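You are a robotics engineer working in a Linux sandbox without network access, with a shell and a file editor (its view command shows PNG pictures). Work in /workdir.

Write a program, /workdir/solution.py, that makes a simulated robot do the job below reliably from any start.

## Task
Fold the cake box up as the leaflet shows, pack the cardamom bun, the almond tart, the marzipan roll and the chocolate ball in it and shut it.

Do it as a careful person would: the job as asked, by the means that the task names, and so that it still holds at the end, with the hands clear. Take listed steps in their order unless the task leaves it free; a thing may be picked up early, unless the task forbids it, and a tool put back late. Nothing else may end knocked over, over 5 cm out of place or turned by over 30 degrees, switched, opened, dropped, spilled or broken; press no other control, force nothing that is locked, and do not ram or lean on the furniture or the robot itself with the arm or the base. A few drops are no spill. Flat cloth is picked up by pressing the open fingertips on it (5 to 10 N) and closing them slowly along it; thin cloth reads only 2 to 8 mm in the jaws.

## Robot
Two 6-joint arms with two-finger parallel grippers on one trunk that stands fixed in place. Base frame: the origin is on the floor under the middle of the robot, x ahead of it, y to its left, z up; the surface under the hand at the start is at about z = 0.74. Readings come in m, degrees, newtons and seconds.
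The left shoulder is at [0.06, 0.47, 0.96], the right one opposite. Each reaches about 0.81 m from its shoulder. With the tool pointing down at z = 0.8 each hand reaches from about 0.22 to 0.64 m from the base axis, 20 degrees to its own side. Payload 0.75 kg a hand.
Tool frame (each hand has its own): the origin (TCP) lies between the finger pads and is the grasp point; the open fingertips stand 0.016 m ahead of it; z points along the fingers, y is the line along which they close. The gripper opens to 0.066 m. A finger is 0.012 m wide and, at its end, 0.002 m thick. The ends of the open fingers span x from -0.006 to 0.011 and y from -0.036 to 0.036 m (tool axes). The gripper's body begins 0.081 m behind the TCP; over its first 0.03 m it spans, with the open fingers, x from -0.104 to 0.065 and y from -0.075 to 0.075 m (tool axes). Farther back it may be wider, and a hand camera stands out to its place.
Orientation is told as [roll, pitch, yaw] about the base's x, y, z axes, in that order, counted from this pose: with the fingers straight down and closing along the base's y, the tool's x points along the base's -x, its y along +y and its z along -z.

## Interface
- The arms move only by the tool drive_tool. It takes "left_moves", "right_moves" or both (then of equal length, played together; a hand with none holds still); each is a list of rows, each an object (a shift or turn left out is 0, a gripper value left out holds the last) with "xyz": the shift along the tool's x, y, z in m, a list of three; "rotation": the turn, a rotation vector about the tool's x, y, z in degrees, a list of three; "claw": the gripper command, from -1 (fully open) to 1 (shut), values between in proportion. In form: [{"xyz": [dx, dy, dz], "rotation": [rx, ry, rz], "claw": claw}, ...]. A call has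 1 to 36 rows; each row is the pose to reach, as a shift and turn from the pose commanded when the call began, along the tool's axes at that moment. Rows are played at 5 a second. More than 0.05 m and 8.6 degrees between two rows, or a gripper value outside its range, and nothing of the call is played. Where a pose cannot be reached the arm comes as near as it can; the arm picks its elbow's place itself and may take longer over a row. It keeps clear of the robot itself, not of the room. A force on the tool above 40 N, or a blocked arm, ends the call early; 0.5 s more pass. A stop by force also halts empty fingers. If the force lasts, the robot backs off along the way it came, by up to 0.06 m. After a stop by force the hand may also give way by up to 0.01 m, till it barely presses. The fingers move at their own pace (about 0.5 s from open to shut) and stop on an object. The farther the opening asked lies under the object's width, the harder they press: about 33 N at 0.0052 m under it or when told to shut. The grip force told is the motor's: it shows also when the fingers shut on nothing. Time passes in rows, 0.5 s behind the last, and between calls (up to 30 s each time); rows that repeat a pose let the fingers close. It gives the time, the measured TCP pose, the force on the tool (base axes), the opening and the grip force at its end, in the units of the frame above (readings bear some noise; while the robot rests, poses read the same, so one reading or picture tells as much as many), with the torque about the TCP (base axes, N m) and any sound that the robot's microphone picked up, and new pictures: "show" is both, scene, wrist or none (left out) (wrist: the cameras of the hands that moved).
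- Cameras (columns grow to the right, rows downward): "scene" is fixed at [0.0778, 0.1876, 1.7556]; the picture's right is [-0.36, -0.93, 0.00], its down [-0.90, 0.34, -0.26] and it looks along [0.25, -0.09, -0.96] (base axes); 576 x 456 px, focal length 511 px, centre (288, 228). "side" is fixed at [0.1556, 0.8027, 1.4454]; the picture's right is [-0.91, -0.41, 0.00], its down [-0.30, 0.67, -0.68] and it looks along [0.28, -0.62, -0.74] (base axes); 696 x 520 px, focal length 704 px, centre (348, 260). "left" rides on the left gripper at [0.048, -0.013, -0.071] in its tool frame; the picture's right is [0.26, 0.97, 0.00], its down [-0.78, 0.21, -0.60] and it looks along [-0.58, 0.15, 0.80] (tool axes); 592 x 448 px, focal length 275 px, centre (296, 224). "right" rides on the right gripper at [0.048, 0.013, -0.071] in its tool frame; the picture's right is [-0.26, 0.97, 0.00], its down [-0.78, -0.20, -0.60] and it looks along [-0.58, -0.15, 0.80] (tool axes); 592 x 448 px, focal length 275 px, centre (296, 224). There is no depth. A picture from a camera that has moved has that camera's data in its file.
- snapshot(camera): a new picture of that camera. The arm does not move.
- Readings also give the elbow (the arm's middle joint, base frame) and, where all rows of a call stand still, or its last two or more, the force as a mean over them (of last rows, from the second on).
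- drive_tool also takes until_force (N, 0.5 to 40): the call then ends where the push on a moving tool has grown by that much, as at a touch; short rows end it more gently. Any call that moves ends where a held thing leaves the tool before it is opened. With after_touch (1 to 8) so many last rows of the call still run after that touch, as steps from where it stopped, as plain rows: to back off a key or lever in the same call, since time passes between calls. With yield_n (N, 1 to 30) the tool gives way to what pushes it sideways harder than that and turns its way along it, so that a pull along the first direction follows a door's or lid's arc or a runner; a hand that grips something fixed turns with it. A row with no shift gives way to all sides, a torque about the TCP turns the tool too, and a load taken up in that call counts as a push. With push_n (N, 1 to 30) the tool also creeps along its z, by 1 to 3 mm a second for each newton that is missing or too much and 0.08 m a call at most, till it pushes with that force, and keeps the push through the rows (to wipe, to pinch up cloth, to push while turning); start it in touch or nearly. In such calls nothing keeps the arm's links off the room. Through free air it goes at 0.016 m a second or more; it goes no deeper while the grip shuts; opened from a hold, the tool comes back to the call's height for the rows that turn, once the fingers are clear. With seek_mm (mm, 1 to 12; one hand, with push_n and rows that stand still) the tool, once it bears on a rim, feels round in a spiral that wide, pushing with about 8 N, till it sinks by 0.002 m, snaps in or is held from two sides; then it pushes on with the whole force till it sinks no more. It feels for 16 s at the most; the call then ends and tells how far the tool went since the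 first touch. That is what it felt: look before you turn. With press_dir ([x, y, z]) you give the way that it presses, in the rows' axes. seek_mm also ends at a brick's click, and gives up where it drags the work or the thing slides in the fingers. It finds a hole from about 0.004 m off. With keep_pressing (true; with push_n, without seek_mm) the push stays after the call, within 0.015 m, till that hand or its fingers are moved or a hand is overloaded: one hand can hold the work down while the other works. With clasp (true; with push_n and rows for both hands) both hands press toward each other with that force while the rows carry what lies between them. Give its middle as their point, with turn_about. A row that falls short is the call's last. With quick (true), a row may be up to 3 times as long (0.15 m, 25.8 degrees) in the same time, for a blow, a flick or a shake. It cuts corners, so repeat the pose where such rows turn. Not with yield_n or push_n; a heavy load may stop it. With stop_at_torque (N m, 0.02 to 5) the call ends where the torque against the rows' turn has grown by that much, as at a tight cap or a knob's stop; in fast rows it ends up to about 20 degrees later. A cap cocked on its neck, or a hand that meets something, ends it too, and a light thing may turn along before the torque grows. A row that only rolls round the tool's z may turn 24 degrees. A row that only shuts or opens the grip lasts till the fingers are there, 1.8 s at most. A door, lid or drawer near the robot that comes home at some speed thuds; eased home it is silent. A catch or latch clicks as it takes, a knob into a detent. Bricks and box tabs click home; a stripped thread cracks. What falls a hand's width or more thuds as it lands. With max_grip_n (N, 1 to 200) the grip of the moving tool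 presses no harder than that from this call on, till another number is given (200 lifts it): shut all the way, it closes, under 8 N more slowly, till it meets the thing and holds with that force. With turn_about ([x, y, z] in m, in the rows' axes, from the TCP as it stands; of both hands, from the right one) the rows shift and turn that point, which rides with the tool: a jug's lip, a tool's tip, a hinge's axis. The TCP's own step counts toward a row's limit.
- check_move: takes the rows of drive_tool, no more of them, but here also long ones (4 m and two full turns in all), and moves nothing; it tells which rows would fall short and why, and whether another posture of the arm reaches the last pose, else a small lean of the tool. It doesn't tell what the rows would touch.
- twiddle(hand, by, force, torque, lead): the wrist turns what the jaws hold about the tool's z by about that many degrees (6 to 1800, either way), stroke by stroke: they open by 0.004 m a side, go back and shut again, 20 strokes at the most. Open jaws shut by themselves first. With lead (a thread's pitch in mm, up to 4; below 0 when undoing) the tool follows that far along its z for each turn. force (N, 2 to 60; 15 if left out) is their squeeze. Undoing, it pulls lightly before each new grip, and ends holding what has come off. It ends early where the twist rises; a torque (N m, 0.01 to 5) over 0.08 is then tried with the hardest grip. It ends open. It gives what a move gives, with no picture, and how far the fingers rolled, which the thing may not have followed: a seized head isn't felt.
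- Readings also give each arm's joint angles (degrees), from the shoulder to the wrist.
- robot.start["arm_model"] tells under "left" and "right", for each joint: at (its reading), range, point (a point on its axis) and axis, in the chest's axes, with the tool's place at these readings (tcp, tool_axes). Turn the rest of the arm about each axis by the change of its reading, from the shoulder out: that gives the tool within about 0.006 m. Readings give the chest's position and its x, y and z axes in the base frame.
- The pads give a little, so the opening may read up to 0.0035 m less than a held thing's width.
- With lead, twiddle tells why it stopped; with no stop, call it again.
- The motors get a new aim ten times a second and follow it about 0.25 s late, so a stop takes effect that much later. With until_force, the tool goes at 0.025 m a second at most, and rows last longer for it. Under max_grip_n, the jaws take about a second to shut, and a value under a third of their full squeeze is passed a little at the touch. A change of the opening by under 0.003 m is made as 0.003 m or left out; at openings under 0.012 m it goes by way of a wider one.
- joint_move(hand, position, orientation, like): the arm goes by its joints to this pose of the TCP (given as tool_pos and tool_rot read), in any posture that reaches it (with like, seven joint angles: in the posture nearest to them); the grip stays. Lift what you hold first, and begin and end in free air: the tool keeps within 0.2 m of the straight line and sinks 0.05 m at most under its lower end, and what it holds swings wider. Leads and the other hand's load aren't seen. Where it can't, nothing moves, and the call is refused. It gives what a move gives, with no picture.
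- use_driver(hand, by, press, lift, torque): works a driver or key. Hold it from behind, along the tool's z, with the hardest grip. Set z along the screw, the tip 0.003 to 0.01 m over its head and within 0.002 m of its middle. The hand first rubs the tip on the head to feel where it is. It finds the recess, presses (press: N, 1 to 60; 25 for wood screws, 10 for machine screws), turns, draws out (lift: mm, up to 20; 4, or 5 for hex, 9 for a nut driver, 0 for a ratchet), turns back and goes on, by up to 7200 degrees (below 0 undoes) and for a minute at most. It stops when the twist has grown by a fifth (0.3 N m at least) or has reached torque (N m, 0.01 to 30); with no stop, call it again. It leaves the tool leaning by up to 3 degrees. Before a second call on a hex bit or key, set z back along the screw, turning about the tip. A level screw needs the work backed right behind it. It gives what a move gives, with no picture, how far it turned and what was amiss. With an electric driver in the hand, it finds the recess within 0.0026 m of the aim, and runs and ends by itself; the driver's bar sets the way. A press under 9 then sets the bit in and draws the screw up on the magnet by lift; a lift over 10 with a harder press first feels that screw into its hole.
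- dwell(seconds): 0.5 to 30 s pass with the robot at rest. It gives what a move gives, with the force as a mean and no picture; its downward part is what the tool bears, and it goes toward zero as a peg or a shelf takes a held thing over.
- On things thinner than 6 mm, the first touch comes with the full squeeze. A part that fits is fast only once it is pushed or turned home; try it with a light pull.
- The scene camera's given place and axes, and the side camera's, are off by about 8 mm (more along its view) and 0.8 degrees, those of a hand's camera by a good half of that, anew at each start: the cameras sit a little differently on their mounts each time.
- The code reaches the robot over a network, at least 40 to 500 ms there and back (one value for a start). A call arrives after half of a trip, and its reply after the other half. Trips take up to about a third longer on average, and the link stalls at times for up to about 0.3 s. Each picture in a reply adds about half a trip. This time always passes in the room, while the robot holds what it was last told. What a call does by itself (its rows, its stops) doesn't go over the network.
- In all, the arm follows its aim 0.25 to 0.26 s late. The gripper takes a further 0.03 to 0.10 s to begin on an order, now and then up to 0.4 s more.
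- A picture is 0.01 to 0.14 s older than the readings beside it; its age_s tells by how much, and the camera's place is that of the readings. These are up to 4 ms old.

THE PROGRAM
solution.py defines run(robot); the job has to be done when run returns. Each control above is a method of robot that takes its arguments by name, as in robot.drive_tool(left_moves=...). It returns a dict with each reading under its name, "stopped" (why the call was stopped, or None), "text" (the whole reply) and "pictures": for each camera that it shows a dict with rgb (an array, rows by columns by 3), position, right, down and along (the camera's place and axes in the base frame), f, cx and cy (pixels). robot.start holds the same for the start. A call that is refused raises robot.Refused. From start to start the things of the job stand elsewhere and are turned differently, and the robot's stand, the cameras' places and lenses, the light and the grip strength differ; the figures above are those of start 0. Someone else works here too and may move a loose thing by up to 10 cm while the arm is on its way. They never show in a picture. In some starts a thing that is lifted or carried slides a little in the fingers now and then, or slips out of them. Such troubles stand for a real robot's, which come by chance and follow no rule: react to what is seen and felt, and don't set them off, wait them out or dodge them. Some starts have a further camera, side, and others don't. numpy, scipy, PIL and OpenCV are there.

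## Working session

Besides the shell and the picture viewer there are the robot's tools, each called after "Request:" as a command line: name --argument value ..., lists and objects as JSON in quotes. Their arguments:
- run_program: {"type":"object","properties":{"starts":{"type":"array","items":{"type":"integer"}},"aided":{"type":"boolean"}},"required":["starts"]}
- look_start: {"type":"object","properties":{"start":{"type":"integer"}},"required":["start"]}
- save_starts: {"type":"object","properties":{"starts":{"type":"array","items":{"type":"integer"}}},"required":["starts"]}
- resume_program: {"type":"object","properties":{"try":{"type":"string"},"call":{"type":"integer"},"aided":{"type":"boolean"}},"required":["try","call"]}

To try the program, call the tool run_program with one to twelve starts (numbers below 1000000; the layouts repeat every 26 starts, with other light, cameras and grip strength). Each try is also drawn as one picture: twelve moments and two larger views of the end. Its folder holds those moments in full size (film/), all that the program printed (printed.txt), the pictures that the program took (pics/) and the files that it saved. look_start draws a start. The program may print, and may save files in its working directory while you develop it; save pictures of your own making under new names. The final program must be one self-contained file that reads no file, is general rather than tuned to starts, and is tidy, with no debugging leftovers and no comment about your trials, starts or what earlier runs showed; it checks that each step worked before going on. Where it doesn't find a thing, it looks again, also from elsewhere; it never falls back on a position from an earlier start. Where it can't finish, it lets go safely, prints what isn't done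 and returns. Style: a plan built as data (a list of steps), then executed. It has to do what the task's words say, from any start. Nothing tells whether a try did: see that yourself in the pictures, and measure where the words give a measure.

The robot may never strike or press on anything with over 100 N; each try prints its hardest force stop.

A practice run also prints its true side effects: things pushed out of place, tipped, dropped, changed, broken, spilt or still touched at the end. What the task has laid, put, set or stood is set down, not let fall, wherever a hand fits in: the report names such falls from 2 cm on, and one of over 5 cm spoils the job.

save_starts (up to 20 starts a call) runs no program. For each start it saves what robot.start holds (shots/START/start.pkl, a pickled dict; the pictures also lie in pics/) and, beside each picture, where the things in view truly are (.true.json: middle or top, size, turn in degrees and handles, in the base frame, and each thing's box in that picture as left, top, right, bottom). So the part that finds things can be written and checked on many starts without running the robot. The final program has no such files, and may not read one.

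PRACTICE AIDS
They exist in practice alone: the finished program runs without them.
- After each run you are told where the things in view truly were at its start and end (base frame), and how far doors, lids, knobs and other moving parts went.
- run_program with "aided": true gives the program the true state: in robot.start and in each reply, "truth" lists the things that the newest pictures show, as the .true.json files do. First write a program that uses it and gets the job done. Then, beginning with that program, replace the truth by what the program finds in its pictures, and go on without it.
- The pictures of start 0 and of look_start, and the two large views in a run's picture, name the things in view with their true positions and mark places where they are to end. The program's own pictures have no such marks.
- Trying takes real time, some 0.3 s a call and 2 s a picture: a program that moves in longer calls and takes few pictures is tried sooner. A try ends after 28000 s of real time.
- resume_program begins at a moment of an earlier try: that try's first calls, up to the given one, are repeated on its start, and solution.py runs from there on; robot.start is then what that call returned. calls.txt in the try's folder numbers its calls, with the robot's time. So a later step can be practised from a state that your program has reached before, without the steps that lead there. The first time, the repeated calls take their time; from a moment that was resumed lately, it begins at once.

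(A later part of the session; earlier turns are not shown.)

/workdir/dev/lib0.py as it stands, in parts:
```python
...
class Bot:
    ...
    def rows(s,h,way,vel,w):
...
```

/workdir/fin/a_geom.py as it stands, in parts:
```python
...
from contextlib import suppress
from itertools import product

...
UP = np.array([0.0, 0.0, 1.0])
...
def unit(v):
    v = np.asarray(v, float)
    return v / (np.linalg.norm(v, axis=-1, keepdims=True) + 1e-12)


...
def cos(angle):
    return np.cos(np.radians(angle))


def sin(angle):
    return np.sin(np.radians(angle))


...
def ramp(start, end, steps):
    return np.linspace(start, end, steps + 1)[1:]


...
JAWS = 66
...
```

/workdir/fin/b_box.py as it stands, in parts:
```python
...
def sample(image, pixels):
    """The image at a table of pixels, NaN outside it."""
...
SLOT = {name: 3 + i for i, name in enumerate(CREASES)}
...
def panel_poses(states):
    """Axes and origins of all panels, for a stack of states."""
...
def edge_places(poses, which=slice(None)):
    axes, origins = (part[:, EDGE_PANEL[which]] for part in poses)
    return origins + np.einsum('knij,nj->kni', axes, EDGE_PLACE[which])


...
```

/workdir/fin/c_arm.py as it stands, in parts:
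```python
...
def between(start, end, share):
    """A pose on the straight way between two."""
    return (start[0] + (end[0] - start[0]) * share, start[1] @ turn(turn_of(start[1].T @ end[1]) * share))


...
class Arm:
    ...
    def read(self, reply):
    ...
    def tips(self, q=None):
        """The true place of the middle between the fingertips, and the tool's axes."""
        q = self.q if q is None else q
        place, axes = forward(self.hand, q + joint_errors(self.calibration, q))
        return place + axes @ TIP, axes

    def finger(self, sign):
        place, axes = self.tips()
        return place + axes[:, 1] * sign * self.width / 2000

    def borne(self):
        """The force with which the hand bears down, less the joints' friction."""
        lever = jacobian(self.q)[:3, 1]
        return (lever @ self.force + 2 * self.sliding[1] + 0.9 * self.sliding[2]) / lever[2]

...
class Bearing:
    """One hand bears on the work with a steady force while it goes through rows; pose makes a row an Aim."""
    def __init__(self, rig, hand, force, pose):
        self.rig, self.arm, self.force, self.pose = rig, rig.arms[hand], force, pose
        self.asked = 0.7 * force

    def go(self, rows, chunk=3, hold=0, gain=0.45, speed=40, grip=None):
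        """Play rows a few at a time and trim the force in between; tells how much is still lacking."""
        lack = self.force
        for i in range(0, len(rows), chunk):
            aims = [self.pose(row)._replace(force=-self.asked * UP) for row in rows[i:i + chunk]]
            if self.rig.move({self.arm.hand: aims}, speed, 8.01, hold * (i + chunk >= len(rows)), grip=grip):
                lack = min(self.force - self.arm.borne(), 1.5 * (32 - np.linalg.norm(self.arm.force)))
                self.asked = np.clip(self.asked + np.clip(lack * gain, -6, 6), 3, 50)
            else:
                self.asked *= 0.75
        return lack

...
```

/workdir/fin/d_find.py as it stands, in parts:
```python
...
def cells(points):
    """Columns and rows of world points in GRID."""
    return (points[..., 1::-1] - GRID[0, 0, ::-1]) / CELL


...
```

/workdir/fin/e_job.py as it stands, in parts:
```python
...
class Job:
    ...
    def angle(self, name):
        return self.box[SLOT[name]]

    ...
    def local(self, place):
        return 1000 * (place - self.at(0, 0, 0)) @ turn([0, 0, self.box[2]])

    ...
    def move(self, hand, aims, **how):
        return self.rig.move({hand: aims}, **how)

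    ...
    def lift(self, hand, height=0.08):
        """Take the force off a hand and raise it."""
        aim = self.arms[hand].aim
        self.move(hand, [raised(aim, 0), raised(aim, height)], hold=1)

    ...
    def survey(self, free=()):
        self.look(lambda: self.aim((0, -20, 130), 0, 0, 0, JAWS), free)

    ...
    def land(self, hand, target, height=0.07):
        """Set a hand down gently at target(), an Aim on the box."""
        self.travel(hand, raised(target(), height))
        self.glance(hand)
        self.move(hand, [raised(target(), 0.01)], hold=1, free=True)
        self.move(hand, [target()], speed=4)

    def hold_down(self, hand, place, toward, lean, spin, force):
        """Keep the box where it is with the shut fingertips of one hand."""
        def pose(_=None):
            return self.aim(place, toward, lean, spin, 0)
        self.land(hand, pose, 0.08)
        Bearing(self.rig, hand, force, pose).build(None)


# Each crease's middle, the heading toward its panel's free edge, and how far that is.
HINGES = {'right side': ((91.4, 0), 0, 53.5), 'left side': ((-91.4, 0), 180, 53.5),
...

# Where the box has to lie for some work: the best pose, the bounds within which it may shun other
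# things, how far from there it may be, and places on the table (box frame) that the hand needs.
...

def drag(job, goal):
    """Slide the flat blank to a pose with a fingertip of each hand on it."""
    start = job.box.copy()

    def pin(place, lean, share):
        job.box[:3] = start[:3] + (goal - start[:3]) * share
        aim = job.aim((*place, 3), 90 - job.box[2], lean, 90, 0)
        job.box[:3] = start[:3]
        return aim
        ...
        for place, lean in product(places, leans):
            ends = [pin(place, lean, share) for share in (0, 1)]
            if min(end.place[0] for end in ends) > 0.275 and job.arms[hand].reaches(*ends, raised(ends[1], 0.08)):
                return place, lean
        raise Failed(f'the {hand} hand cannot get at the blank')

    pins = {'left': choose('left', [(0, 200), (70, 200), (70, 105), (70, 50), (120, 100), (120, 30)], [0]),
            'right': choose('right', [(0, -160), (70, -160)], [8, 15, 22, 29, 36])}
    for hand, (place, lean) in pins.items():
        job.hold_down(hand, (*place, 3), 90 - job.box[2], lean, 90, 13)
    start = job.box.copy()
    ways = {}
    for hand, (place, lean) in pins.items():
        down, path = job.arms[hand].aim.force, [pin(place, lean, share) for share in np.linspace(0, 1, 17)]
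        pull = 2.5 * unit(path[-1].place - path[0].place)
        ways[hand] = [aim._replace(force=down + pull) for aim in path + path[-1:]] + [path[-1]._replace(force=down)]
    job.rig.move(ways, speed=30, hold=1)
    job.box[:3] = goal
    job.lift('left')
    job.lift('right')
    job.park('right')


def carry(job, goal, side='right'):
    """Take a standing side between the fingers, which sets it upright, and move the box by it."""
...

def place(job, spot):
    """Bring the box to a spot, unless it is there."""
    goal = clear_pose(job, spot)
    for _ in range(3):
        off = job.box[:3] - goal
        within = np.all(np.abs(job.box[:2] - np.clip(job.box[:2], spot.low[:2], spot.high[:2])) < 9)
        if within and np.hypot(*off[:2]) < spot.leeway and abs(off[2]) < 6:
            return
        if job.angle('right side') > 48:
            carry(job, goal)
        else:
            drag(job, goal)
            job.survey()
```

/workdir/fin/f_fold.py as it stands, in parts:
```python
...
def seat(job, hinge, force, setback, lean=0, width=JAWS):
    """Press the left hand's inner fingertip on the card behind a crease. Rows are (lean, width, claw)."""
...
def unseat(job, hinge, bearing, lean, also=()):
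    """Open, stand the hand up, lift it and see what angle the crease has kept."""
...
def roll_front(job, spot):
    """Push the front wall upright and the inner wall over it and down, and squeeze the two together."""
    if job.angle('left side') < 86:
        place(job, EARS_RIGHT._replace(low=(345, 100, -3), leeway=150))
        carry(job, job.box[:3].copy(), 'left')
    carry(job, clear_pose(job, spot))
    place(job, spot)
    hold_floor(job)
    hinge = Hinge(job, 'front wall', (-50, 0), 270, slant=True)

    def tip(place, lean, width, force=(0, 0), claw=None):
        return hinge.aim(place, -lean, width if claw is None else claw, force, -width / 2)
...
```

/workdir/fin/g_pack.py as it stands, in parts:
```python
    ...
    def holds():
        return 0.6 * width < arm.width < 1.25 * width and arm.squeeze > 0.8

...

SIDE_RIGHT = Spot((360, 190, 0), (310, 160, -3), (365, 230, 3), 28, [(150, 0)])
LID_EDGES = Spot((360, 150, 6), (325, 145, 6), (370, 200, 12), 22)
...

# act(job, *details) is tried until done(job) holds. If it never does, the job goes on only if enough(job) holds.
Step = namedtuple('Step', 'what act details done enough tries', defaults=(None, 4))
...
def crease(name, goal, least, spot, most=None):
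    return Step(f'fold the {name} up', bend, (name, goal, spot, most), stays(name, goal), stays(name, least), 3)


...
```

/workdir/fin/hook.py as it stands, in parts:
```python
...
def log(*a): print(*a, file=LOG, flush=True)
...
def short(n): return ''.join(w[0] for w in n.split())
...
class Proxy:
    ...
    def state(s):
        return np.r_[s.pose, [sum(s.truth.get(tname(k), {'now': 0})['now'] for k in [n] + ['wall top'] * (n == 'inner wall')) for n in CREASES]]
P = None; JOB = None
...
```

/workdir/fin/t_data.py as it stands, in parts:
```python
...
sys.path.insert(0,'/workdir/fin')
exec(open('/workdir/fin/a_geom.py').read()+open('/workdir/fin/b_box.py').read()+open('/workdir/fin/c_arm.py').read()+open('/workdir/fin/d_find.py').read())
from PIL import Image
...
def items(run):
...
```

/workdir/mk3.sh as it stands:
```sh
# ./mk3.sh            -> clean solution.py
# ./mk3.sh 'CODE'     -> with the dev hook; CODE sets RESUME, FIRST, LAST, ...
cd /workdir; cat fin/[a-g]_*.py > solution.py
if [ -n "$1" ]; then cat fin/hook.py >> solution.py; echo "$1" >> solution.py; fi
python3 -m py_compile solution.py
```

```bash
cd /workdir; cat dev/prim3.py; awk '$1>=60 && $1<=163' runs/072_start104/log.txt | grep -v "^[A-Z=]" | cut -c1-150 | head -70
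```

```text
def borne(A):
    J=fk(A.h,A.qm,True)[:3,1]; return (-J@A.F-2*A.sl[1]-.9*A.sl[2])/-J[2]
class Press:
    "one hand bears on the table with about N newtons; pose(row, n) gives a way point"
    def __init__(s,b,h,N,pose): s.b=b; s.h=h; s.A=b.arm[h]; s.N=N; s.n=N*.7; s.pose=pose; s.tr=[]
    def go(s,rows,chunk=3,hold=0,gain=.45,show='none',vel=.04,**kw):
        for i in range(0,len(rows),chunk):
            last=i+chunk>=len(rows)
            r=s.b.go(**{s.h:[s.pose(x,s.n) for x in rows[i:i+chunk]]},vel=vel,w=8.01,hold=hold*last,show=show if last else 'none',**kw)
            if r['stopped'] and 'held' not in r['stopped']: s.n*=.75; s.tr.append('X'); continue
            s.e=min(s.N-borne(s.A),(32-np.linalg.norm(s.A.F))*1.5); s.n=np.clip(s.n+np.clip(s.e*gain,-6,6),3,50); s.tr.append(f'{borne(s.A):.0f}')
    def build(s,row):
        s.e=9
        for i in range(6):
            s.go([row],hold=1,gain=.9)
            if abs(s.e)<2.5: break
        s.tr=[f'n{s.n:.0f}']
    def off(s,up=.08):
        p,R=s.A.des; s.b.go(**{s.h:[(p,R),(p+[0,0,up],R)]},show='wrist',hold=1); s.b.refit('scene')
def seat(b,f,N,d,th=0,w=66):
    def pose(row,n):
        th,w,g=row; return (f.at(d,3+2*cs(th)[1]),f.O(th),None if g is None else g/1000,f.F(0,-n),-f.sg*w/2000)
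    p,R,_,_,o=pose((th,w,w),0)
    b.jgo(**{f.h:(p+[0,0,.07]-R[:,1]*o,R,w/1000)})
    b.go(**{f.h:[(p+[0,0,.01],R,None,None,o)]},free=True,hold=1)
    b.go(**{f.h:[(p,R,None,None,o)]},vel=.004)
    P=Press(b,f.h,N,pose); P.build((th,w,None)); return P
def leave(P,th):
    w=P.A.w*1000; ws=np.linspace(w,66,max(3,int(th/7)+2))[1:]; P.n*=.55
    P.go([(th,ws[0],ws[0])]+[(a,x,x) for a,x in zip(ramp(th,0,len(ws)),ws)],chunk=30,max_grip_n=200); P.off()
def first4(b,f,N=24,G=10,D=4,top=34):
    A=b.arm[f.h]; L=f.L; w=min(66,L+D+5); w1=L+D; a=-1.3; P=seat(b,f,N,-D,a,w)
    drop=lambda: -np.radians(tilt(b,f))*w; tq=lambda: A.T@A.R[:,0]*f.sg; T0=tq()
    for i in range(12):
        if abs(tq()-T0)>.35 and drop()>1.9 or drop()>2.9: break
        a-=np.clip((2.2-drop())*.6,.25,.7); P.go([(a,w,None)],hold=1,gain=.3)
    o=[P.tr[0],f'a{a:.1f} {drop():.1f}:{tq()-T0:.2f}']; P.tr=[]
    P.go([(a,x,w1-10) for x in (w,(w+w1)/2,w1)],hold=6,max_grip_n=G)
    o+=[f'| {A.w*1000-w1:.1f}/{A.gf:.0f} {drop():.1f}']
    for c in ramp(a,top,6):
        w=A.w*1000
        if A.gf<2 and w<w1-D-2 or w<w1-8: break
        P.go([(x,w,None) for x in ramp(a,c,6 if a<10 else 3)],chunk=9,show='wrist' if c>top-1 else 'none'); a=c
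        o+=[f'{A.w*1000-w1:.1f}/{A.gf:.0f}']
    m=f.ang(); tr=P.tr[:]; leave(P,max(a,1)); log('---',b.n,short(f),G,*o,'F',*tr,m,'=>',f.ang())
def again(b,f,N=22,G=6,top=45,Dm=22,wait=1,most=None):
    A=b.arm[f.h]; L=f.L; rho=f.ang(); D=min(Dm,61-L*cs(rho)[0],rho*.6); P=seat(b,f,N,-D)
    least=0 if most is None else D*cs(top)[0]+L*cs(most-top)[0]-3
    w=D+L*cs(rho)[0]; P.go([(0,x,least) for x in ramp(66,w,3)],hold=6,max_grip_n=G); o=[f'D{D:.0f} {A.w*1000-w:.0f}/{A.gf:.0f} |']
    e=np.sqrt(max(0,L*L-min(L,A.w*1000-D+1)**2))
    def wid(t): c,s=cs(t); return D*c+np.sqrt(max(4,L*L-(e+D*s)**2))
    for a,c in zip(np.linspace(0,top,7),ramp(0,top,6)):
        k=A.w*1000-wid(a); P.go([(t,max(3,wid(t)+k),None) for t in ramp(a,c,3)]); o+=[f'{A.w*1000:.0f}/{A.gf:.0f}']
    P.go([(top,A.w*1000,None)],hold=wait*5,show='wrist'); m=f.ang(); tr=P.tr[:]
    leave(P,top); log('---',b.n,'  again',*o,'F',*tr,m,'=>',f.ang())
def fold(b,f,goal=152,N=19,G=20,top=42,wait=6):
    A=b.arm[f.h]; D=min(42,60-f.L*cs(f.ang())[0]); P=seat(b,f,N,-D); w=(D-1)*cs(goal)[1]/cs(goal-top)[1]
    P.go([(t,66,None) for t in ramp(0,top,10)],chunk=2)
    P.go([(top,x,x) for x in ramp(66,w,12)],hold=3,max_grip_n=G); o=[goal,f'D{D:.0f} w{w:.0f}',st(b,f),'F',*P.tr]
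    b.dwell(wait); b.snap('left'); sd=f.name.split()[0]; o+=['|',f.ang()]; P.n*=.6
    P.go([(top,x,x) for x in ramp(w,66,6)]+[(t,66,None) for t in ramp(top,0,6)],chunk=30,max_grip_n=200); P.off()
    log('---',b.n,'  fold',*o,'=>',f.ang(),b.ang(sd+' front ear') if 'side' in f.name else '',np.round(b.c[:2]*1000))
def ear(b,sx,sy,a1=160,R=44,N=22,h='left',wait=3,r=28,lift=7):
    name=('right' if sx>0 else 'left')+(' back' if sy>0 else ' front')+' ear'; A=b.arm[h]; side=name.split()[0]+' side'
    ab=b.ang(name); a0=max(0,ab); out=max(0,50*cs(b.ang(side))[0])
    u=lambda a: np.array([-sx*cs(a)[1],sy*cs(a)[0]]); O=np.array([sx*91.4,sy*73.3]); Pt=O+R*u(a1)
    hd=lambda v: np.degrees(np.arctan2(v[1],v[0])); sl=hd(u(a0-80))
    path=[]; aa=np.linspace(a0,a1-5,15)
    for a in aa:
        C=O+np.interp(a,[a0,a1],[r,R])*u(a)+(3+max(0,out*cs(a)[0])*.5)*u(a-90); v=C-Pt; path.append((hd(v),min(66,np.linalg.norm(v))))
    S=np.degrees(np.unwrap(np.radians([sl]+[p[0] for p in path]))); Wd=[66]+[p[1] for p in path]
    def pose(row,n=0,z=3):
        s,w,a=row; d=np.array(cs(s)); k=np.array([sx*np.interp(a,[35,90],[-7,3]),0]); v=k-d*(k@d)+lift*d
        return (b.W(*Pt,z),b.B@lean(hd(v),np.linalg.norm(v),s+180*flip),w/1000,[0,0,-n],(-1 if flip==0 else 1)*w/2000)
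    cost=[]
    for flip in (0,1):
        try: cost.append(abs(np.unwrap([A.toq(*pose((s,0,0))[:2])[5] for s in S])).max())
        except ValueError: cost.append(9)
    flip=int(np.argmin(cost)); r0=(sl,66,a0)
    p,Rr,_,_,o=pose(r0,z=85); b.jgo(**{h:(p-Rr[:,1]*o,Rr,.066)})
    b.go(**{h:[pose(r0,z=12)]},free=True,hold=1,vel=.02); b.go(**{h:[pose(r0)]},vel=.004)
    P=Press(b,h,N,pose); P.build(r0); o=[flip,round(ab)]; rows=list(zip(S[1:],Wd[1:],aa))
    P.go(rows[:9],vel=.025,show='wrist'); o+=[round(b.ang(name)),round(b.ang(side))]
    P.go(rows[9:],vel=.025,hold=wait*5,show='wrist'); o+=['|',round(b.ang(name)),round(b.ang(side)),f'{A.w*1000:.0f}/{A.gf:.0f} F',*P.tr]
    k=int(np.argmin(np.abs(aa-.52*a1))); s=S[1+k]; w=min(66,Wd[1+k]+12); P.n*=.7
    P.go([(a,x,99) for a,x in zip(ramp(S[-1],s,6),ramp(Wd[-1],w,6))],chunk=9,vel=.02); P.off(.085)
    log('---',b.n,name,*o,'=>',b.ang(name),b.ang(side),np.round(b.c[:2]*1000),round(rvec(b.B)[2]))
def raise_(b,F,home,goal,yaw=0,tol=.012):
    k=0
    for i in range(9):
        a=F(b).ang()
        if a>=goal: return True
        place(b,home,yaw,tol)
        if a<7: first4(b,F(b),G=(9,8,11)[i%3],top=34 if F is not IW else 44)
        elif a<62: again(b,F(b))
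        else:
            fold(b,F(b),min(160,max(140,goal+67+3*k))); k+=1
            if k>2: return
  60 build<hold_down l 98.0 [-0.7 196.9 2.9] e -0.7 -3.1 -0.1 / -0.2 -0.0 -0.2 ff 0 0 -13 F 6 1 20 b 18 w 0.0 21.3
  62 build<hold_down l 99.5 [-0.8 196.7 2.9] e -0.8 -3.3 -0.1 / -0.2 -0.0 -0.2 ff 0 0 -8 F -2 1 16 b 9 w 0.0 20.7
  64 build<hold_down l 101.1 [-0.8 196.8 2.9] e -0.8 -3.2 -0.1 / -0.2 -0.0 -0.2 ff 0 0 -12 F 3 1 18 b 14 w 0.0 20.7
  66 travel<land r 105.0 [-1.2 -159.3 79.9] e -1.2 0.7 -3.1 / -0.4 -0.3 -0.2 ff 0 0 0 F -2 -12 3 b -2 w 0.0 22.8
  69 land<hold_down r 107.5 [-1.9 -160.2 11.7] e -1.9 -0.2 -1.3 / -0.2 -0.3 0.2 ff 0 0 0 F 0 5 4 b 1 w 0.0 22.6
  71 land<hold_down r 109.3 [-2.2 -161.0 3.0] e -2.2 -1.0 0.0 / -0.4 -0.2 0.2 ff 0 0 0 F -1 -6 10 b 2 w 0.0 22.8
  73 build<hold_down r 110.8 [-2.1 -161.0 2.9] e -2.1 -1.0 -0.1 / -0.2 -0.3 0.5 ff 0 0 -9 F 1 10 16 b 18 w 0.0 23.3
  75 build<hold_down r 112.4 [-2.1 -161.0 2.9] e -2.1 -1.0 -0.1 / -0.2 -0.4 0.5 ff 0 0 -5 F -1 -5 13 b 9 w 0.0 23.3
  77 build<hold_down r 113.9 [-2.1 -161.0 2.9] e -2.1 -1.0 -0.1 / -0.1 -0.4 0.5 ff 0 0 -8 F 2 10 17 b 20 w 0.0 22.4
  79 build<hold_down r 115.5 [-2.1 -161.0 2.9] e -2.1 -1.0 -0.1 / -0.1 -0.4 0.5 ff 0 0 -3 F -0 -3 14 b 12 w 0.0 23.0
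  81 drag<place l 120.7 [-20.7 227.1 2.8] e -0.4 -0.4 -0.2 / -0.2 -0.0 0.2 ff 0 0 -12 F 6 4 7 b 14 w 0.0 21.1
  81 drag<place r 120.7 [85.6 -122.5 2.7] e 9.8 -3.1 -0.3 / -0.4 -0.5 -0.4 ff 0 0 -3 F -1 -12 7 b 1 w 0.0 22.5
  83 lift<drag l 123.0 [0.6 198.1 84.8] e 0.6 -1.9 1.8 / -0.3 -0.1 0.5 ff 0 0 0 F 0 1 -9 b 0 w 0.0 20.5
  85 lift<drag r 125.4 [1.1 -162.3 77.2] e 1.1 -2.3 -5.8 / -0.7 0.3 -0.4 ff 0 0 0 F 1 0 -8 b -3 w 0.0 22.3
  87 travel<park r 130.0 [-62.6 -539.0 243.0] e -2.6 1.0 3.0 / 0.9 -0.4 0.1 ff 0 0 0 F 10 6 2 b 5 w 66.0 0.0
  89 travel<look l 134.1 [-0.6 -20.5 130.8] e -0.6 -0.5 0.8 / 0.6 -0.0 0.3 ff 0 0 0 F -9 10 -2 b -7 w 66.0 0.0
  93 travel<land l 139.2 [0.3 198.2 83.5] e 0.3 -1.8 0.5 / -0.3 -0.1 0.1 ff 0 0 0 F 12 -3 -6 b 3 w 0.0 22.8
  96 land<hold_down l 141.7 [-0.2 198.1 12.6] e -0.2 -1.9 -0.4 / -0.3 -0.1 0.4 ff 0 0 0 F 2 0 7 b -1 w 0.0 22.4
  98 land<hold_down l 143.4 [-0.6 198.1 2.8] e -0.6 -1.9 -0.2 / -0.2 -0.0 0.5 ff 0 0 0 F 0 3 11 b 2 w 0.0 22.6
  100 build<hold_down l 145.0 [-0.6 198.1 2.8] e -0.6 -1.9 -0.2 / -0.5 -0.0 0.5 ff 0 0 -9 F 1 1 16 b 9 w 0.0 22.7
  102 build<hold_down l 146.6 [-0.5 198.2 2.8] e -0.5 -1.8 -0.2 / -0.5 -0.1 0.4 ff 0 0 -13 F -1 1 20 b 12 w 0.0 22.3
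  104 travel<land r 150.9 [-1.3 -160.0 76.9] e -1.3 -0.0 -6.1 / -0.5 0.2 -0.2 ff 0 0 0 F -7 -19 2 b -4 w 0.0 22.9
  107 land<hold_down r 153.4 [-1.7 -160.3 10.4] e -1.7 -0.3 -2.6 / -0.1 0.2 0.4 ff 0 0 0 F 2 5 5 b 1 w 0.0 22.9
  109 land<hold_down r 155.2 [-1.5 -159.7 2.9] e -1.5 0.3 -0.1 / -0.0 0.0 0.3 ff 0 0 0 F -3 -3 8 b 1 w 0.0 22.8
  111 build<hold_down r 156.7 [-1.2 -159.5 2.6] e -1.2 0.5 -0.4 / -0.2 -0.7 0.7 ff 0 0 -9 F 4 13 16 b 16 w 0.0 23.2
  113 build<hold_down r 158.3 [-1.2 -159.5 2.6] e -1.2 0.5 -0.4 / -0.2 -0.7 0.8 ff 0 0 -7 F 2 5 14 b 10 w 0.0 23.1
  115 build<hold_down r 159.8 [-1.2 -159.5 2.6] e -1.2 0.5 -0.4 / -0.2 -0.8 0.8 ff 0 0 -9 F 4 11 15 b 15 w 0.0 22.5
  117 drag<place l 165.0 [-4.8 200.6 2.6] e -1.6 -0.8 -0.4 / -0.5 -0.0 0.1 ff 0 0 -13 F 8 -0 12 b 21 w 0.0 23.0
  117 drag<place r 165.0 [44.3 -162.1 2.7] e 8.9 -5.6 -0.3 / -1.4 -1.2 0.4 ff 0 0 -9 F -7 -18 13 b 5 w 0.0 22.6
  119 lift<drag l 167.4 [0.1 199.0 84.7] e 0.1 -1.0 1.7 / -0.4 0.1 0.5 ff 0 0 0 F 0 0 -10 b -1 w 0.0 22.5
  121 lift<drag r 169.8 [1.7 -162.4 77.1] e 1.7 -2.4 -5.9 / -1.0 0.1 -0.4 ff 0 0 0 F 4 5 -7 b -1 w 0.0 22.8
  123 travel<park r 174.3 [-62.5 -540.4 243.0] e -2.5 -0.4 3.0 / 0.7 -0.4 0.3 ff 0 0 0 F 10 6 3 b 6 w 65.6 0.1
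  125 travel<look l 178.5 [-0.0 -19.4 130.7] e -0.0 0.6 0.7 / 0.3 -0.3 0.2 ff 0 0 0 F -8 9 -1 b -6 w 65.6 0.1
  129 travel<land l 182.2 [87.3 -0.0 72.7] e -0.0 0.1 -0.3 / 0.1 0.0 0.1 ff 0 0 0 F -14 8 -1 b -7 w 62.6 0.0
  132 land<seat l 184.6 [86.5 0.8 11.9] e -0.9 0.8 -1.1 / -0.1 -0.1 0.1 ff 0 0 0 F 2 -2 5 b 0 w 62.6 0.1
  134 land<seat l 186.4 [85.7 1.4 2.7] e -1.5 1.5 -0.3 / 0.1 0.1 0.1 ff 0 0 0 F -8 4 8 b -0 w 62.9 0.4
  136 build<seat l 188.0 [86.0 1.7 2.6] e -0.7 1.5 -0.3 / 0.2 -0.2 -0.3 ff 0 0 -17 F -3 -1 27 b 21 w 63.9 3.3
  138 build<seat l 189.5 [86.0 1.6 2.7] e -0.7 1.4 -0.2 / 0.2 -0.3 -0.4 ff 0 0 -19 F -11 3 28 b 20 w 63.9 3.3
  140 build<seat l 191.1 [86.2 1.7 2.7] e -0.5 1.3 -0.0 / 0.5 -0.5 -0.6 ff 0 0 -22 F 0 -3 33 b 31 w 63.9 2.3
  142 build<seat l 192.7 [86.3 1.6 2.7] e -0.6 1.1 -0.0 / 0.5 -0.5 -0.8 ff 0 0 -16 F -6 2 27 b 22 w 63.6 2.9
  144 pinch_up<bend l 194.2 [86.4 1.4 2.7] e -0.3 0.8 0.0 / 0.8 -0.6 -1.0 ff 0 0 -18 F -17 9 24 b 14 w 63.9 3.5
  146 pinch_up<bend l 195.8 [86.6 1.3 2.6] e -0.1 0.6 -0.1 / 0.9 -0.4 -1.3 ff 0 0 -19 F -17 8 23 b 14 w 63.9 4.3
  148 pinch_up<bend l 198.7 [87.2 1.3 2.7] e 0.5 0.7 -0.0 / 0.7 -0.4 -1.3 ff 0 0 -20 F 5 -4 24 b 29 w 58.8 8.0
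  150 pinch_up<bend l 201.1 [87.2 1.3 2.6] e -0.4 0.7 -0.5 / 0.8 -0.0 -1.2 ff 0 0 -17 F 7 -5 18 b 24 w 58.5 7.7
  152 pinch_up<bend l 204.0 [87.3 1.4 2.9] e -0.3 0.9 -0.6 / -0.0 0.2 -0.9 ff 0 0 -17 F 10 -5 15 b 21 w 58.1 7.5
  154 pinch_up<bend l 206.3 [87.6 1.5 2.9] e -4.7 1.8 -2.6 / -0.0 1.3 0.6 ff 0 0 -19 F 8 -5 17 b 23 w 47.6 0.0
  156 unseat<pinch_up l 208.3 [84.2 -0.3 2.6] e -3.3 -0.9 -0.4 / 0.4 -0.1 -1.1 ff 0 0 -10 F -16 9 16 b 6 w 66.0 0.0
  158 lift<unseat l 210.7 [87.1 -0.3 80.3] e -0.3 -0.5 -2.9 / 0.3 0.5 -0.2 ff 0 0 0 F -0 -0 -8 b -2 w 66.0 0.2
  161 travel<look l 214.5 [8.6 0.5 122.3] e 2.2 0.5 2.3 / 0.0 -0.5 0.1 ff 0 0 0 F 9 -9 -3 b 2 w 66.0 0.2
```

```bash
cd /workdir; awk '$1>=196 && $1<=269' runs/072_start116/log.txt | grep -v "^[A-Z=]" | cut -c1-150 | head -50; for d in runs/072*; do echo $d; grep -E "pinch_up<bend|^--- unseat<pinch" $d/log.txt | awk '/^---/{print s, "=>", $NF; s=""; next} {s=s " " $(NF-3) "/" $(NF-1) "/" int($NF)}'; done
```

```text
  196 land<seat l 262.5 [83.1 0.5 11.9] e 0.5 0.6 -1.3 / -0.0 0.3 0.1 ff 0 0 0 F 1 -2 4 b -2 w 66.0 0.1
  198 land<seat l 264.3 [83.1 0.6 3.4] e 0.6 0.8 0.2 / -0.0 0.2 0.4 ff 0 0 0 F -0 1 9 b 3 w 66.0 0.2
  200 build<seat l 265.9 [83.2 0.6 3.3] e 0.7 0.9 0.4 / -0.3 -0.2 0.4 ff 0 0 -14 F 5 -4 20 b 25 w 66.0 0.1
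  202 build<seat l 267.4 [83.2 0.6 3.3] e 0.6 0.9 0.4 / -0.3 -0.2 0.4 ff 0 0 -9 F -7 7 15 b 13 w 65.8 0.1
  204 build<seat l 269.0 [83.2 0.6 3.2] e 0.6 0.9 0.3 / -0.3 -0.2 0.4 ff 0 0 -15 F 1 -0 20 b 23 w 65.8 0.0
  206 build<seat l 270.6 [83.2 0.7 3.2] e 0.6 0.9 0.3 / -0.2 -0.2 0.4 ff 0 0 -13 F 2 -0 21 b 23 w 66.0 0.3
  208 build<seat l 272.1 [83.2 0.6 3.3] e 0.6 0.9 0.3 / -0.2 -0.1 0.5 ff 0 0 -10 F -8 7 17 b 14 w 66.0 0.1
  210 build<seat l 273.7 [83.2 0.6 3.3] e 0.7 0.8 0.3 / -0.4 -0.1 0.4 ff 0 0 -15 F 3 -1 22 b 25 w 66.0 0.1
  212 lever_up<bend l 276.7 [83.4 0.6 3.0] e 0.2 0.8 0.0 / -0.3 0.0 0.4 ff 0 0 -10 F 9 -5 11 b 18 w 59.4 5.6
  214 lever_up<bend l 278.4 [83.2 0.3 3.2] e 0.6 0.5 -0.1 / -0.4 0.1 0.3 ff 0 0 -11 F 13 -9 6 b 15 w 58.8 3.8
  216 lever_up<bend l 280.7 [81.9 0.4 3.6] e -1.1 1.0 -0.4 / -0.8 0.7 0.9 ff 0 0 -14 F 13 -8 8 b 16 w 57.2 5.1
  218 lever_up<bend l 283.0 [80.6 0.9 3.6] e -1.9 1.7 -0.6 / -1.0 0.9 1.3 ff 0 0 -15 F 13 -7 10 b 18 w 56.2 7.1
  220 lever_up<bend l 285.3 [79.3 1.0 3.9] e -3.6 2.2 -0.9 / -1.6 1.2 2.1 ff 0 0 -16 F 10 -5 10 b 16 w 53.8 5.0
  222 lever_up<bend l 287.6 [77.6 2.0 4.2] e -5.6 3.7 -1.6 / -2.0 1.9 3.1 ff 0 0 -18 F 7 -2 13 b 17 w 50.0 4.5
  224 lever_up<bend l 289.7 [77.8 2.0 4.6] e -4.1 3.6 -0.7 / -2.4 2.5 2.7 ff 0 0 -19 F 9 0 25 b 21 w 48.8 4.2
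  226 lever_up<bend l 292.1 [77.8 2.1 4.3] e -4.1 3.6 -0.8 / -2.4 2.4 2.7 ff 0 0 -19 F 5 3 27 b 21 w 49.0 4.3
  228 unseat<lever_up l 295.1 [77.3 1.5 3.2] e -5.3 1.3 -0.1 / 0.3 0.5 -0.3 ff 0 0 -10 F -14 10 15 b 5 w 66.0 0.0
  230 lift<unseat l 297.4 [82.4 1.5 83.2] e -0.2 1.4 -0.2 / -0.1 0.7 -0.2 ff 0 0 0 F -1 -0 -8 b -2 w 66.0 0.0
  233 travel<look l 301.1 [8.4 1.8 123.0] e 2.0 1.8 3.0 / -0.4 -0.4 0.3 ff 0 0 0 F 7 -10 -3 b 2 w 66.0 0.1
  237 travel<land l 305.4 [74.7 0.1 71.6] e -2.1 0.0 -1.7 / 0.3 0.6 -0.0 ff 0 0 0 F -10 10 1 b -6 w 66.0 0.0
  240 land<seat l 307.9 [75.0 -0.8 12.9] e -1.8 -0.7 -0.2 / -0.3 0.2 0.3 ff 0 0 0 F 3 -2 5 b 0 w 66.0 0.1
  242 land<seat l 309.7 [74.1 0.8 3.1] e -2.7 0.9 -0.2 / -0.0 0.5 0.2 ff 0 0 0 F -5 3 9 b 0 w 66.0 0.1
  244 build<seat l 311.3 [74.5 0.6 3.1] e -2.3 0.6 -0.2 / -0.1 0.5 -0.0 ff 0 0 -14 F 0 -3 24 b 20 w 66.0 0.0
  246 lever_up<bend l 314.3 [74.9 0.6 2.9] e -1.5 0.5 -0.3 / -0.1 0.3 -0.1 ff 0 0 -14 F 4 -2 19 b 23 w 61.8 7.3
  248 lever_up<bend l 316.5 [74.4 0.4 3.2] e -2.7 0.4 -0.4 / -0.1 0.7 -0.1 ff 0 0 -13 F 4 -4 13 b 17 w 60.0 7.4
  250 lever_up<bend l 318.8 [74.6 0.4 3.3] e -2.7 0.6 -0.9 / -0.3 1.0 0.3 ff 0 0 -14 F 9 -7 11 b 18 w 57.2 4.9
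  252 lever_up<bend l 321.1 [75.4 0.1 3.6] e -2.7 0.9 -1.2 / -1.0 1.1 1.5 ff 0 0 -15 F 10 -7 10 b 17 w 52.4 3.5
  254 lever_up<bend l 323.2 [74.8 0.3 4.0] e -6.3 1.3 -3.3 / -1.9 1.9 2.3 ff 0 0 -16 F 8 -7 8 b 15 w 39.8 0.6
  256 lever_up<bend l 325.4 [78.2 2.7 4.9] e -12.4 2.7 -10.0 / -1.9 2.9 2.7 ff 0 0 -19 F 4 -6 15 b 12 w 2.8 11.3
  258 lever_up<bend l 327.2 [74.8 2.9 4.4] e -2.0 3.0 -0.1 / -3.5 3.6 4.3 ff 0 0 -22 F 13 -3 33 b 30 w 2.8 11.1
  260 lever_up<bend l 329.6 [74.4 3.2 4.0] e -2.4 3.3 -0.4 / -2.6 2.6 3.2 ff 0 0 -18 F 7 -2 27 b 23 w 2.8 11.2
  262 unseat<lever_up l 332.4 [71.3 -0.8 2.9] e -5.5 -1.1 -0.4 / 0.2 0.5 -0.6 ff 0 0 -9 F -14 9 15 b 6 w 66.0 1.0
  264 lift<unseat l 334.7 [75.1 -1.5 85.6] e -1.9 -1.7 2.2 / -0.2 0.6 -0.3 ff 0 0 0 F 0 0 -8 b -2 w 65.6 0.1
  267 travel<look l 338.6 [6.9 0.5 123.8] e 0.5 0.5 3.8 / -0.4 -0.5 -0.0 ff 0 0 0 F 6 -11 -3 b 3 w 65.6 0.1
runs/072_start104
 14/63.9/3 14/63.9/4 29/58.8/8 24/58.5/7 21/58.1/7 23/47.6/0 => -0.3
 9/63.6/1 16/63.6/2 18/63.9/2 28/58.8/8 25/58.5/7 23/58.1/6 23/47.9/0 => -0.3
 10/63.2/2 15/63.2/1 17/63.6/2 18/63.6/2 18/63.6/3 23/57.8/8 28/57.5/8 26/57.1/8 24/49.3/0 => -0.3
 10/62.9/1 15/63.2/1 21/63.2/2 17/63.2/2 18/63.6/2 17/63.6/2 17/63.6/2 32/57.5/7 23/57.5/8 23/56.8/7 23/55.8/7 23/45.6/0 => rs3
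runs/072_start112
 7/63.0/0 19/63.0/0 16/63.3/2 16/63.3/2 28/58.1/7 25/58.1/7 23/57.7/6 23/46.9/0 => 0.2
 12/63.3/1 16/63.3/1 18/63.3/1 17/63.3/2 33/58.1/8 24/58.1/8 24/57.7/7 22/46.9/0 => 0.2
 10/63.3/1 17/63.7/1 17/63.7/2 17/63.7/2 21/63.7/2 23/64.0/2 19/63.7/2 19/64.0/3 19/63.7/2 33/59.2/8 24/58.8/9 25/58.1/8 24/57.0/10 24/55.3/9 21/45.1/0 => rs6
 8/63.0/0 14/63.3/1 18/63.7/1 18/63.7/2 21/63.7/2 17/63.7/2 19/63.7/3 35/58.8/5 23/58.1/8 25/57.7/7 20/57.0/9 24/55.6/5 23/50.0/9 24/50.0/9 => rs15
runs/072_start113
 11/63.5/2 13/63.5/2 16/63.5/2 32/59.2/7 24/59.2/5 20/58.6/9 24/48.0/0 => 0.2
 3/62.9/0 12/63.2/0 14/63.2/1 33/58.6/6 25/58.3/6 24/58.0/4 23/57.3/8 20/45.6/0 => rs4
 7/62.6/0 13/62.9/0 16/62.9/1 21/62.9/0 20/62.9/2 20/62.9/1 19/63.2/2 19/62.9/1 19/62.9/1 31/56.7/9 26/56.4/9 24/56.1/8 25/54.9/9 23/52.7/8 24/52.1/9 22/50.2/10 => rs14
runs/072_start116
 14/63.2/0 18/63.4/1 17/63.2/0 18/63.6/1 32/58.0/7 25/57.8/6 22/57.4/7 22/56.0/8 24/47.6/0 => rs3
 14/63.0/0 16/63.2/1 29/55.6/7 23/55.2/6 24/54.8/5 25/54.4/7 24/53.6/5 22/53.2/7 23/52.2/5 => rs15
runs/072_start117
 11/63.3/0 18/63.3/0 17/63.3/1 33/56.7/7 24/56.4/9 23/55.8/7 22/55.5/8 22/45.0/0 => rs3
 12/64.2/2 14/64.2/3 14/63.9/2 31/60.0/6 24/59.7/6 21/59.4/6 22/58.8/6 22/57.9/6 23/57.3/6 22/55.8/6 => rs16
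runs/072_start122
 7/63.7/2 11/63.9/3 27/58.0/7 22/57.7/5 21/47.6/0 => -0.4
 7/63.5/1 11/63.7/2 15/63.7/2 27/56.8/9 23/56.6/8 22/56.4/7 22/49.2/0 => -0.5
 10/63.7/1 14/63.7/2 15/63.9/2 31/58.4/9 22/58.2/10 22/57.7/8 22/48.8/0 => -0.4
 7/63.5/1 13/63.7/2 17/63.7/2 34/58.4/8 24/58.2/7 22/58.0/6 21/49.0/0 => -0.2
 11/63.3/2 16/63.3/1 17/63.7/3 33/58.2/8 24/58.0/8 23/57.7/6 22/48.1/0 => -0.6
 10/63.5/1 14/63.7/2 18/63.7/2 19/63.7/2 21/63.9/2 19/63.9/2 19/63.9/2 21/64.2/3 24/61.9/0 32/58.4/9 26/58.2/8 24/57.3/8 21/47.8/0 => -0.3
runs/072_start125
 11/63.5/1 16/63.5/2 28/58.1/8 24/58.0/8 17/47.3/0 => 0.4
 14/63.2/1 16/63.4/2 22/63.4/2 20/63.4/2 34/57.8/7 25/57.4/5 21/57.1/5 23/49.1/0 => 0.4
 11/63.5/1 16/63.7/2 17/63.7/2 17/63.7/2 35/57.2/9 25/56.9/9 22/47.2/0 => 0.1
 7/63.4/0 12/63.5/2 29/58.1/8 23/58.0/7 20/48.6/0 => 0.3
 13/63.2/0 16/63.4/1 16/63.4/2 23/63.5/2 19/63.5/2 17/63.5/2 33/57.8/8 22/57.4/8 23/57.1/6 23/56.9/5 23/46.3/0 => rs3
 11/63.2/0 14/63.4/1 19/63.4/1 32/57.1/9 22/56.7/9 25/56.2/9 24/55.1/9 24/53.3/9 25/50.6/9 24/50.2/8 => rs12
runs/072_start127
 15/63.4/2 15/63.4/1 30/58.2/5 24/57.6/9 21/47.4/0 => 0.6
 12/64.0/3 15/64.0/3 19/63.0/0 17/63.0/0 29/61.4/5 25/61.1/9 22/60.5/6 22/46.7/0 => 0.8
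 11/63.0/0 29/58.6/9 23/58.2/10 15/48.6/0 => 0.8
 9/63.4/1 25/60.2/6 23/59.8/9 21/59.5/8 21/58.2/8 22/46.4/0 => rs4
 11/63.0/1 14/63.4/1 29/57.9/6 23/57.6/5 22/56.0/5 23/55.7/9 24/55.0/8 22/53.1/6 22/52.8/4 => rs14
```

```bash
cd /workdir; python3 - <<'EOF'
p='fin/c_arm.py'; s=open(p).read()
a=s.index("    def go(self, rows, chunk=3")
s=s[:a]+'''    def aims(self, rows):
        return [self.pose(row)._replace(force=self.pull - self.asked * UP) for row in rows]

    def trim(self, moved, gain=0.45):
        """Ask for more or less force after a move; tells how much was lacking."""
        if not moved:
            self.asked *= 0.75
            return self.force
        lack = min(self.force - self.arm.borne(), 1.5 * (32 - np.linalg.norm(self.arm.force)))
        self.asked = np.clip(self.asked + np.clip(lack * gain, -6, 6), 3, 50)
        return lack

    def go(self, rows, chunk=3, hold=0, gain=0.45, speed=40, grip=None):
        """Play rows a few at a time and trim the force in between."""
        for i in range(0, len(rows), chunk):
            way, last = {self.arm.hand: self.aims(rows[i:i + chunk])}, i + chunk >= len(rows)
            lack = self.trim(self.rig.move(way, speed, 8.01, hold * last, grip=grip), gain)
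        return lack

    def build(self, row):
        for gain in (0.9, 0.8, 0.6, 0.5, 0.5):
            if abs(self.go([row], hold=1, gain=gain)) < 3:
                break
'''
s=s.replace("        self.asked = 0.7 * force\n","        self.asked, self.pull = 0.7 * force, np.zeros(3)\n")
open(p,'w').write(s)

p='fin/e_job.py'; s=open(p).read()
s=s.replace("""        self.land(hand, pose, 0.08)
        Bearing(self.rig, hand, force, pose).build(None)
""","""        self.land(hand, pose, 0.08)
        bearing = Bearing(self.rig, hand, force, pose)
        bearing.build(None)
        return bearing
""")
a=s.index("# Where the box has to lie"); b=s.index("def drag(")
s=s[:a]+'''# Where the box has to lie for some work: the best pose (x, y, yaw), the bounds within which the
# work can be done, and places on the table (box frame) that the hand needs for it.
Spot = namedtuple('Spot', 'home low high needs', defaults=((),))


def cramped(job, spot, poses):
    """For each pose of the box, how much (mm) it lacks of a safe distance from the leaflet and the tray."""
    outline = job.local(edge_places(panel_poses(job.box[None]))[0, ::3])
    x, y = np.vstack([outline[outline[:, 2] < 60, :2], np.reshape(spot.needs, (-1, 2))]).T
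    c, s = cos(poses[:, 2:]), sin(poses[:, 2:])
    places = poses[:, None, :2] + np.dstack([c * x - s * y, s * x + c * y])
    return np.maximum(15 - np.nan_to_num(sample(job.room, cells(places / 1000)), nan=99).min(1), 0)


def clear_pose(job, spot):
    """The pose well within a spot's bounds that keeps the box best clear of other things."""
    steps = np.linspace(np.add(spot.low, (9, 9, 4)), np.subtract(spot.high, (9, 9, 4)), 9).T
    poses = np.vstack([spot.home, np.stack(np.meshgrid(*steps), -1).reshape(-1, 3)])
    return poses[np.argmin(6 * cramped(job, spot, poses) + np.abs(poses - spot.home) @ [1, 1, 3])]


'''+s[b:]
a=s.index("    for hand, (place, lean) in pins.items():\n        job.hold_down"); b=s.index("    job.box[:3] = goal\n    job.lift('left')")
s=s[:a]+'''    holds = {hand: job.hold_down(hand, (*place, 3), 90 - job.box[2], lean, 90, 15)
             for hand, (place, lean) in pins.items()}
    start = job.box.copy()
    for hand, hold in holds.items():
        hold.pose = partial(pin, *pins[hand])
        hold.pull = 3 * unit(hold.pose(1).place - hold.pose(0).place)
    for shares in np.minimum(ramp(0, 1.5, 24), 1).reshape(6, 4):
        moved = job.rig.move({hand: hold.aims(shares) for hand, hold in holds.items()}, speed=30)
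        lags = [(hold.pose(shares[-1]).place - hold.arm.tips()[0]) * [1000, 1000, 0] for hold in holds.values()]
        for hold, lag in zip(holds.values(), lags):
            hold.trim(moved)
            hold.pull = np.clip(hold.pull + 0.2 * lag, -7, 7)
        if shares[-1] == 1 and np.abs(lags).max() < 5:
            break
'''+s[b:]
a=s.index("def place(job, spot)")
s=s[:a]+'''def place(job, spot):
    """Bring the box to a spot, unless it is there."""
    for _ in range(3):
        pose, goal = job.box[:3], clear_pose(job, spot)
        now, best = cramped(job, spot, np.array([pose, goal]))
        if (pose >= spot.low).all() and (pose <= spot.high).all() and now < best + 10:
            return
        if job.angle('right side') > 48:
            carry(job, goal)
        else:
            drag(job, goal)
            job.survey()
'''
open(p,'w').write(s)

p='fin/a_geom.py'; s=open(p).read()
s=s.replace("from itertools import product","from functools import partial\nfrom itertools import product"); open(p,'w').write(s)

p='fin/g_pack.py'; s=open(p).read()
a=s.index("SIDE_RIGHT = Spot"); b=s.index("# act(job")
s=s[:a]+'''SIDE_RIGHT = Spot((370, 180, 2), (285, 140, -12), (390, 240, 16), [(150, 0)])
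LID_EDGES = Spot((360, 150, 7), (305, 125, 2), (385, 210, 20))
SIDE_LEFT = Spot((418, 210, 0), (402, 186, -10), (440, 250, 5))
EARS_LEFT = Spot((390, 220, 0), (362, 181, -7), (420, 250, 7))
EARS_RIGHT = Spot((360, 220, 0), (311, 181, -7), (385, 245, 7), [(155, -60), (155, 60)])
WEDGING = Spot((360, 215, 0), (335, 121, -7), (385, 237, 7), [(0, -200)])
PACKING = Spot((335, 110, -5), (311, 91, -10), (354, 128, 0))

'''+s[b:]
open(p,'w').write(s)
p='fin/f_fold.py'; s=open(p).read()
s=s.replace("place(job, EARS_RIGHT._replace(low=(345, 100, -3), leeway=150))","place(job, Spot((360, 180, 0), (345, 90, -10), (400, 245, 10)))")
open(p,'w').write(s)
EOF
cat > dev/x1.py <<'EOF'
COUNT=[0]
def pinch_up(job, hinge, squeeze, top):
    COUNT[0]+=1; v=(int(abs(P.start['left_tool_pos'][0])*1e4)+COUNT[0])%4; high,fast=v&1,v>>1
    arm, span, lean = job.arms['left'], hinge.length + 4, -1.6; before=P.state()[SLOT[hinge.name]]
    width = min(JAWS, span + 5)
    bearing = seat(job, hinge, 24, 4, lean, width)
    unloaded = arm.torque @ arm.tips()[1][:, 0]; o=[]
    drop=lambda: -arm.tips()[1][2, 1] * hinge.outer * width
    last=-9
    for _ in range(12):
        d=drop(); tq=(arm.torque @ arm.tips()[1][:, 0] - unloaded)*hinge.outer; o+=[f'{d:.1f}:{tq:.1f}']
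        if d > 3.3 or lean<-5.5 or d > 2.2 and abs(tq) > 0.55: break
        lean -= np.clip(0.6 * (2.6 - d), 0.4, 0.8)
        bearing.go([(lean, width, None)], hold=1, gain=0.3)
    bearing.go([(lean, w, span - 10) for w in np.linspace(width, span, 3)], hold=6, grip=9)
    o=o[-3:]+[f'a{lean:.1f} | {arm.width-span:.1f}/{arm.squeeze:.0f} d{drop():.1f} z{job.local(arm.finger(hinge.outer))[2]:.1f} |']
    bearing.go([(a, arm.width, None) for a in ramp(lean, 2, 4)], chunk=9); lean=2
    if high: bearing.go([(lean, arm.width, span-10)], hold=4, grip=16); o+=[f'({arm.width-span:.1f}/{arm.squeeze:.0f})']
    for goal in ramp(lean, top, 2 if fast else 6):
        if arm.width < span - 8 or arm.width < span - 6 and arm.squeeze < 2: break
        bearing.go([(a, arm.width, None) for a in ramp(lean, goal, 6 if lean < 10 and not fast else 3)], chunk=9)
        lean = goal; o+=[f'{arm.width-span:.1f}/{arm.squeeze:.0f}']
    unseat(job, hinge, bearing, max(lean, 1))
    log('PIN', short(hinge.name), 'H' if high else '-', 'F' if fast else '-', f'{before:.1f}=>{P.state()[SLOT[hinge.name]]:.1f}', *o)
PLAN=[PLAN[0],crease('right side',7,0,SIDE_RIGHT),crease('right wing',7,0,LID_EDGES),crease('flap',7,0,LID_EDGES),crease('inner wall',7,0,Spot((380,210,0),(340,186,-10),(440,250,8)))]
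UNTIL=480
EOF
./mk3.sh "$(cat dev/x1.py)"; python3 fin/t_dry.py 250 200 30 | tail -3
```

```text
--- NEAR ['q2'] right [0.361 0.141 0.752] [65. 67. 37. -5. 50. 11.]
--- NEAR ['q2'] right [0.291 0.155 0.766] [ 63.  67.  35.  24.  59. -56.]
dry 1697 s 1421 calls /tmp/tmpo95qsrzw
```

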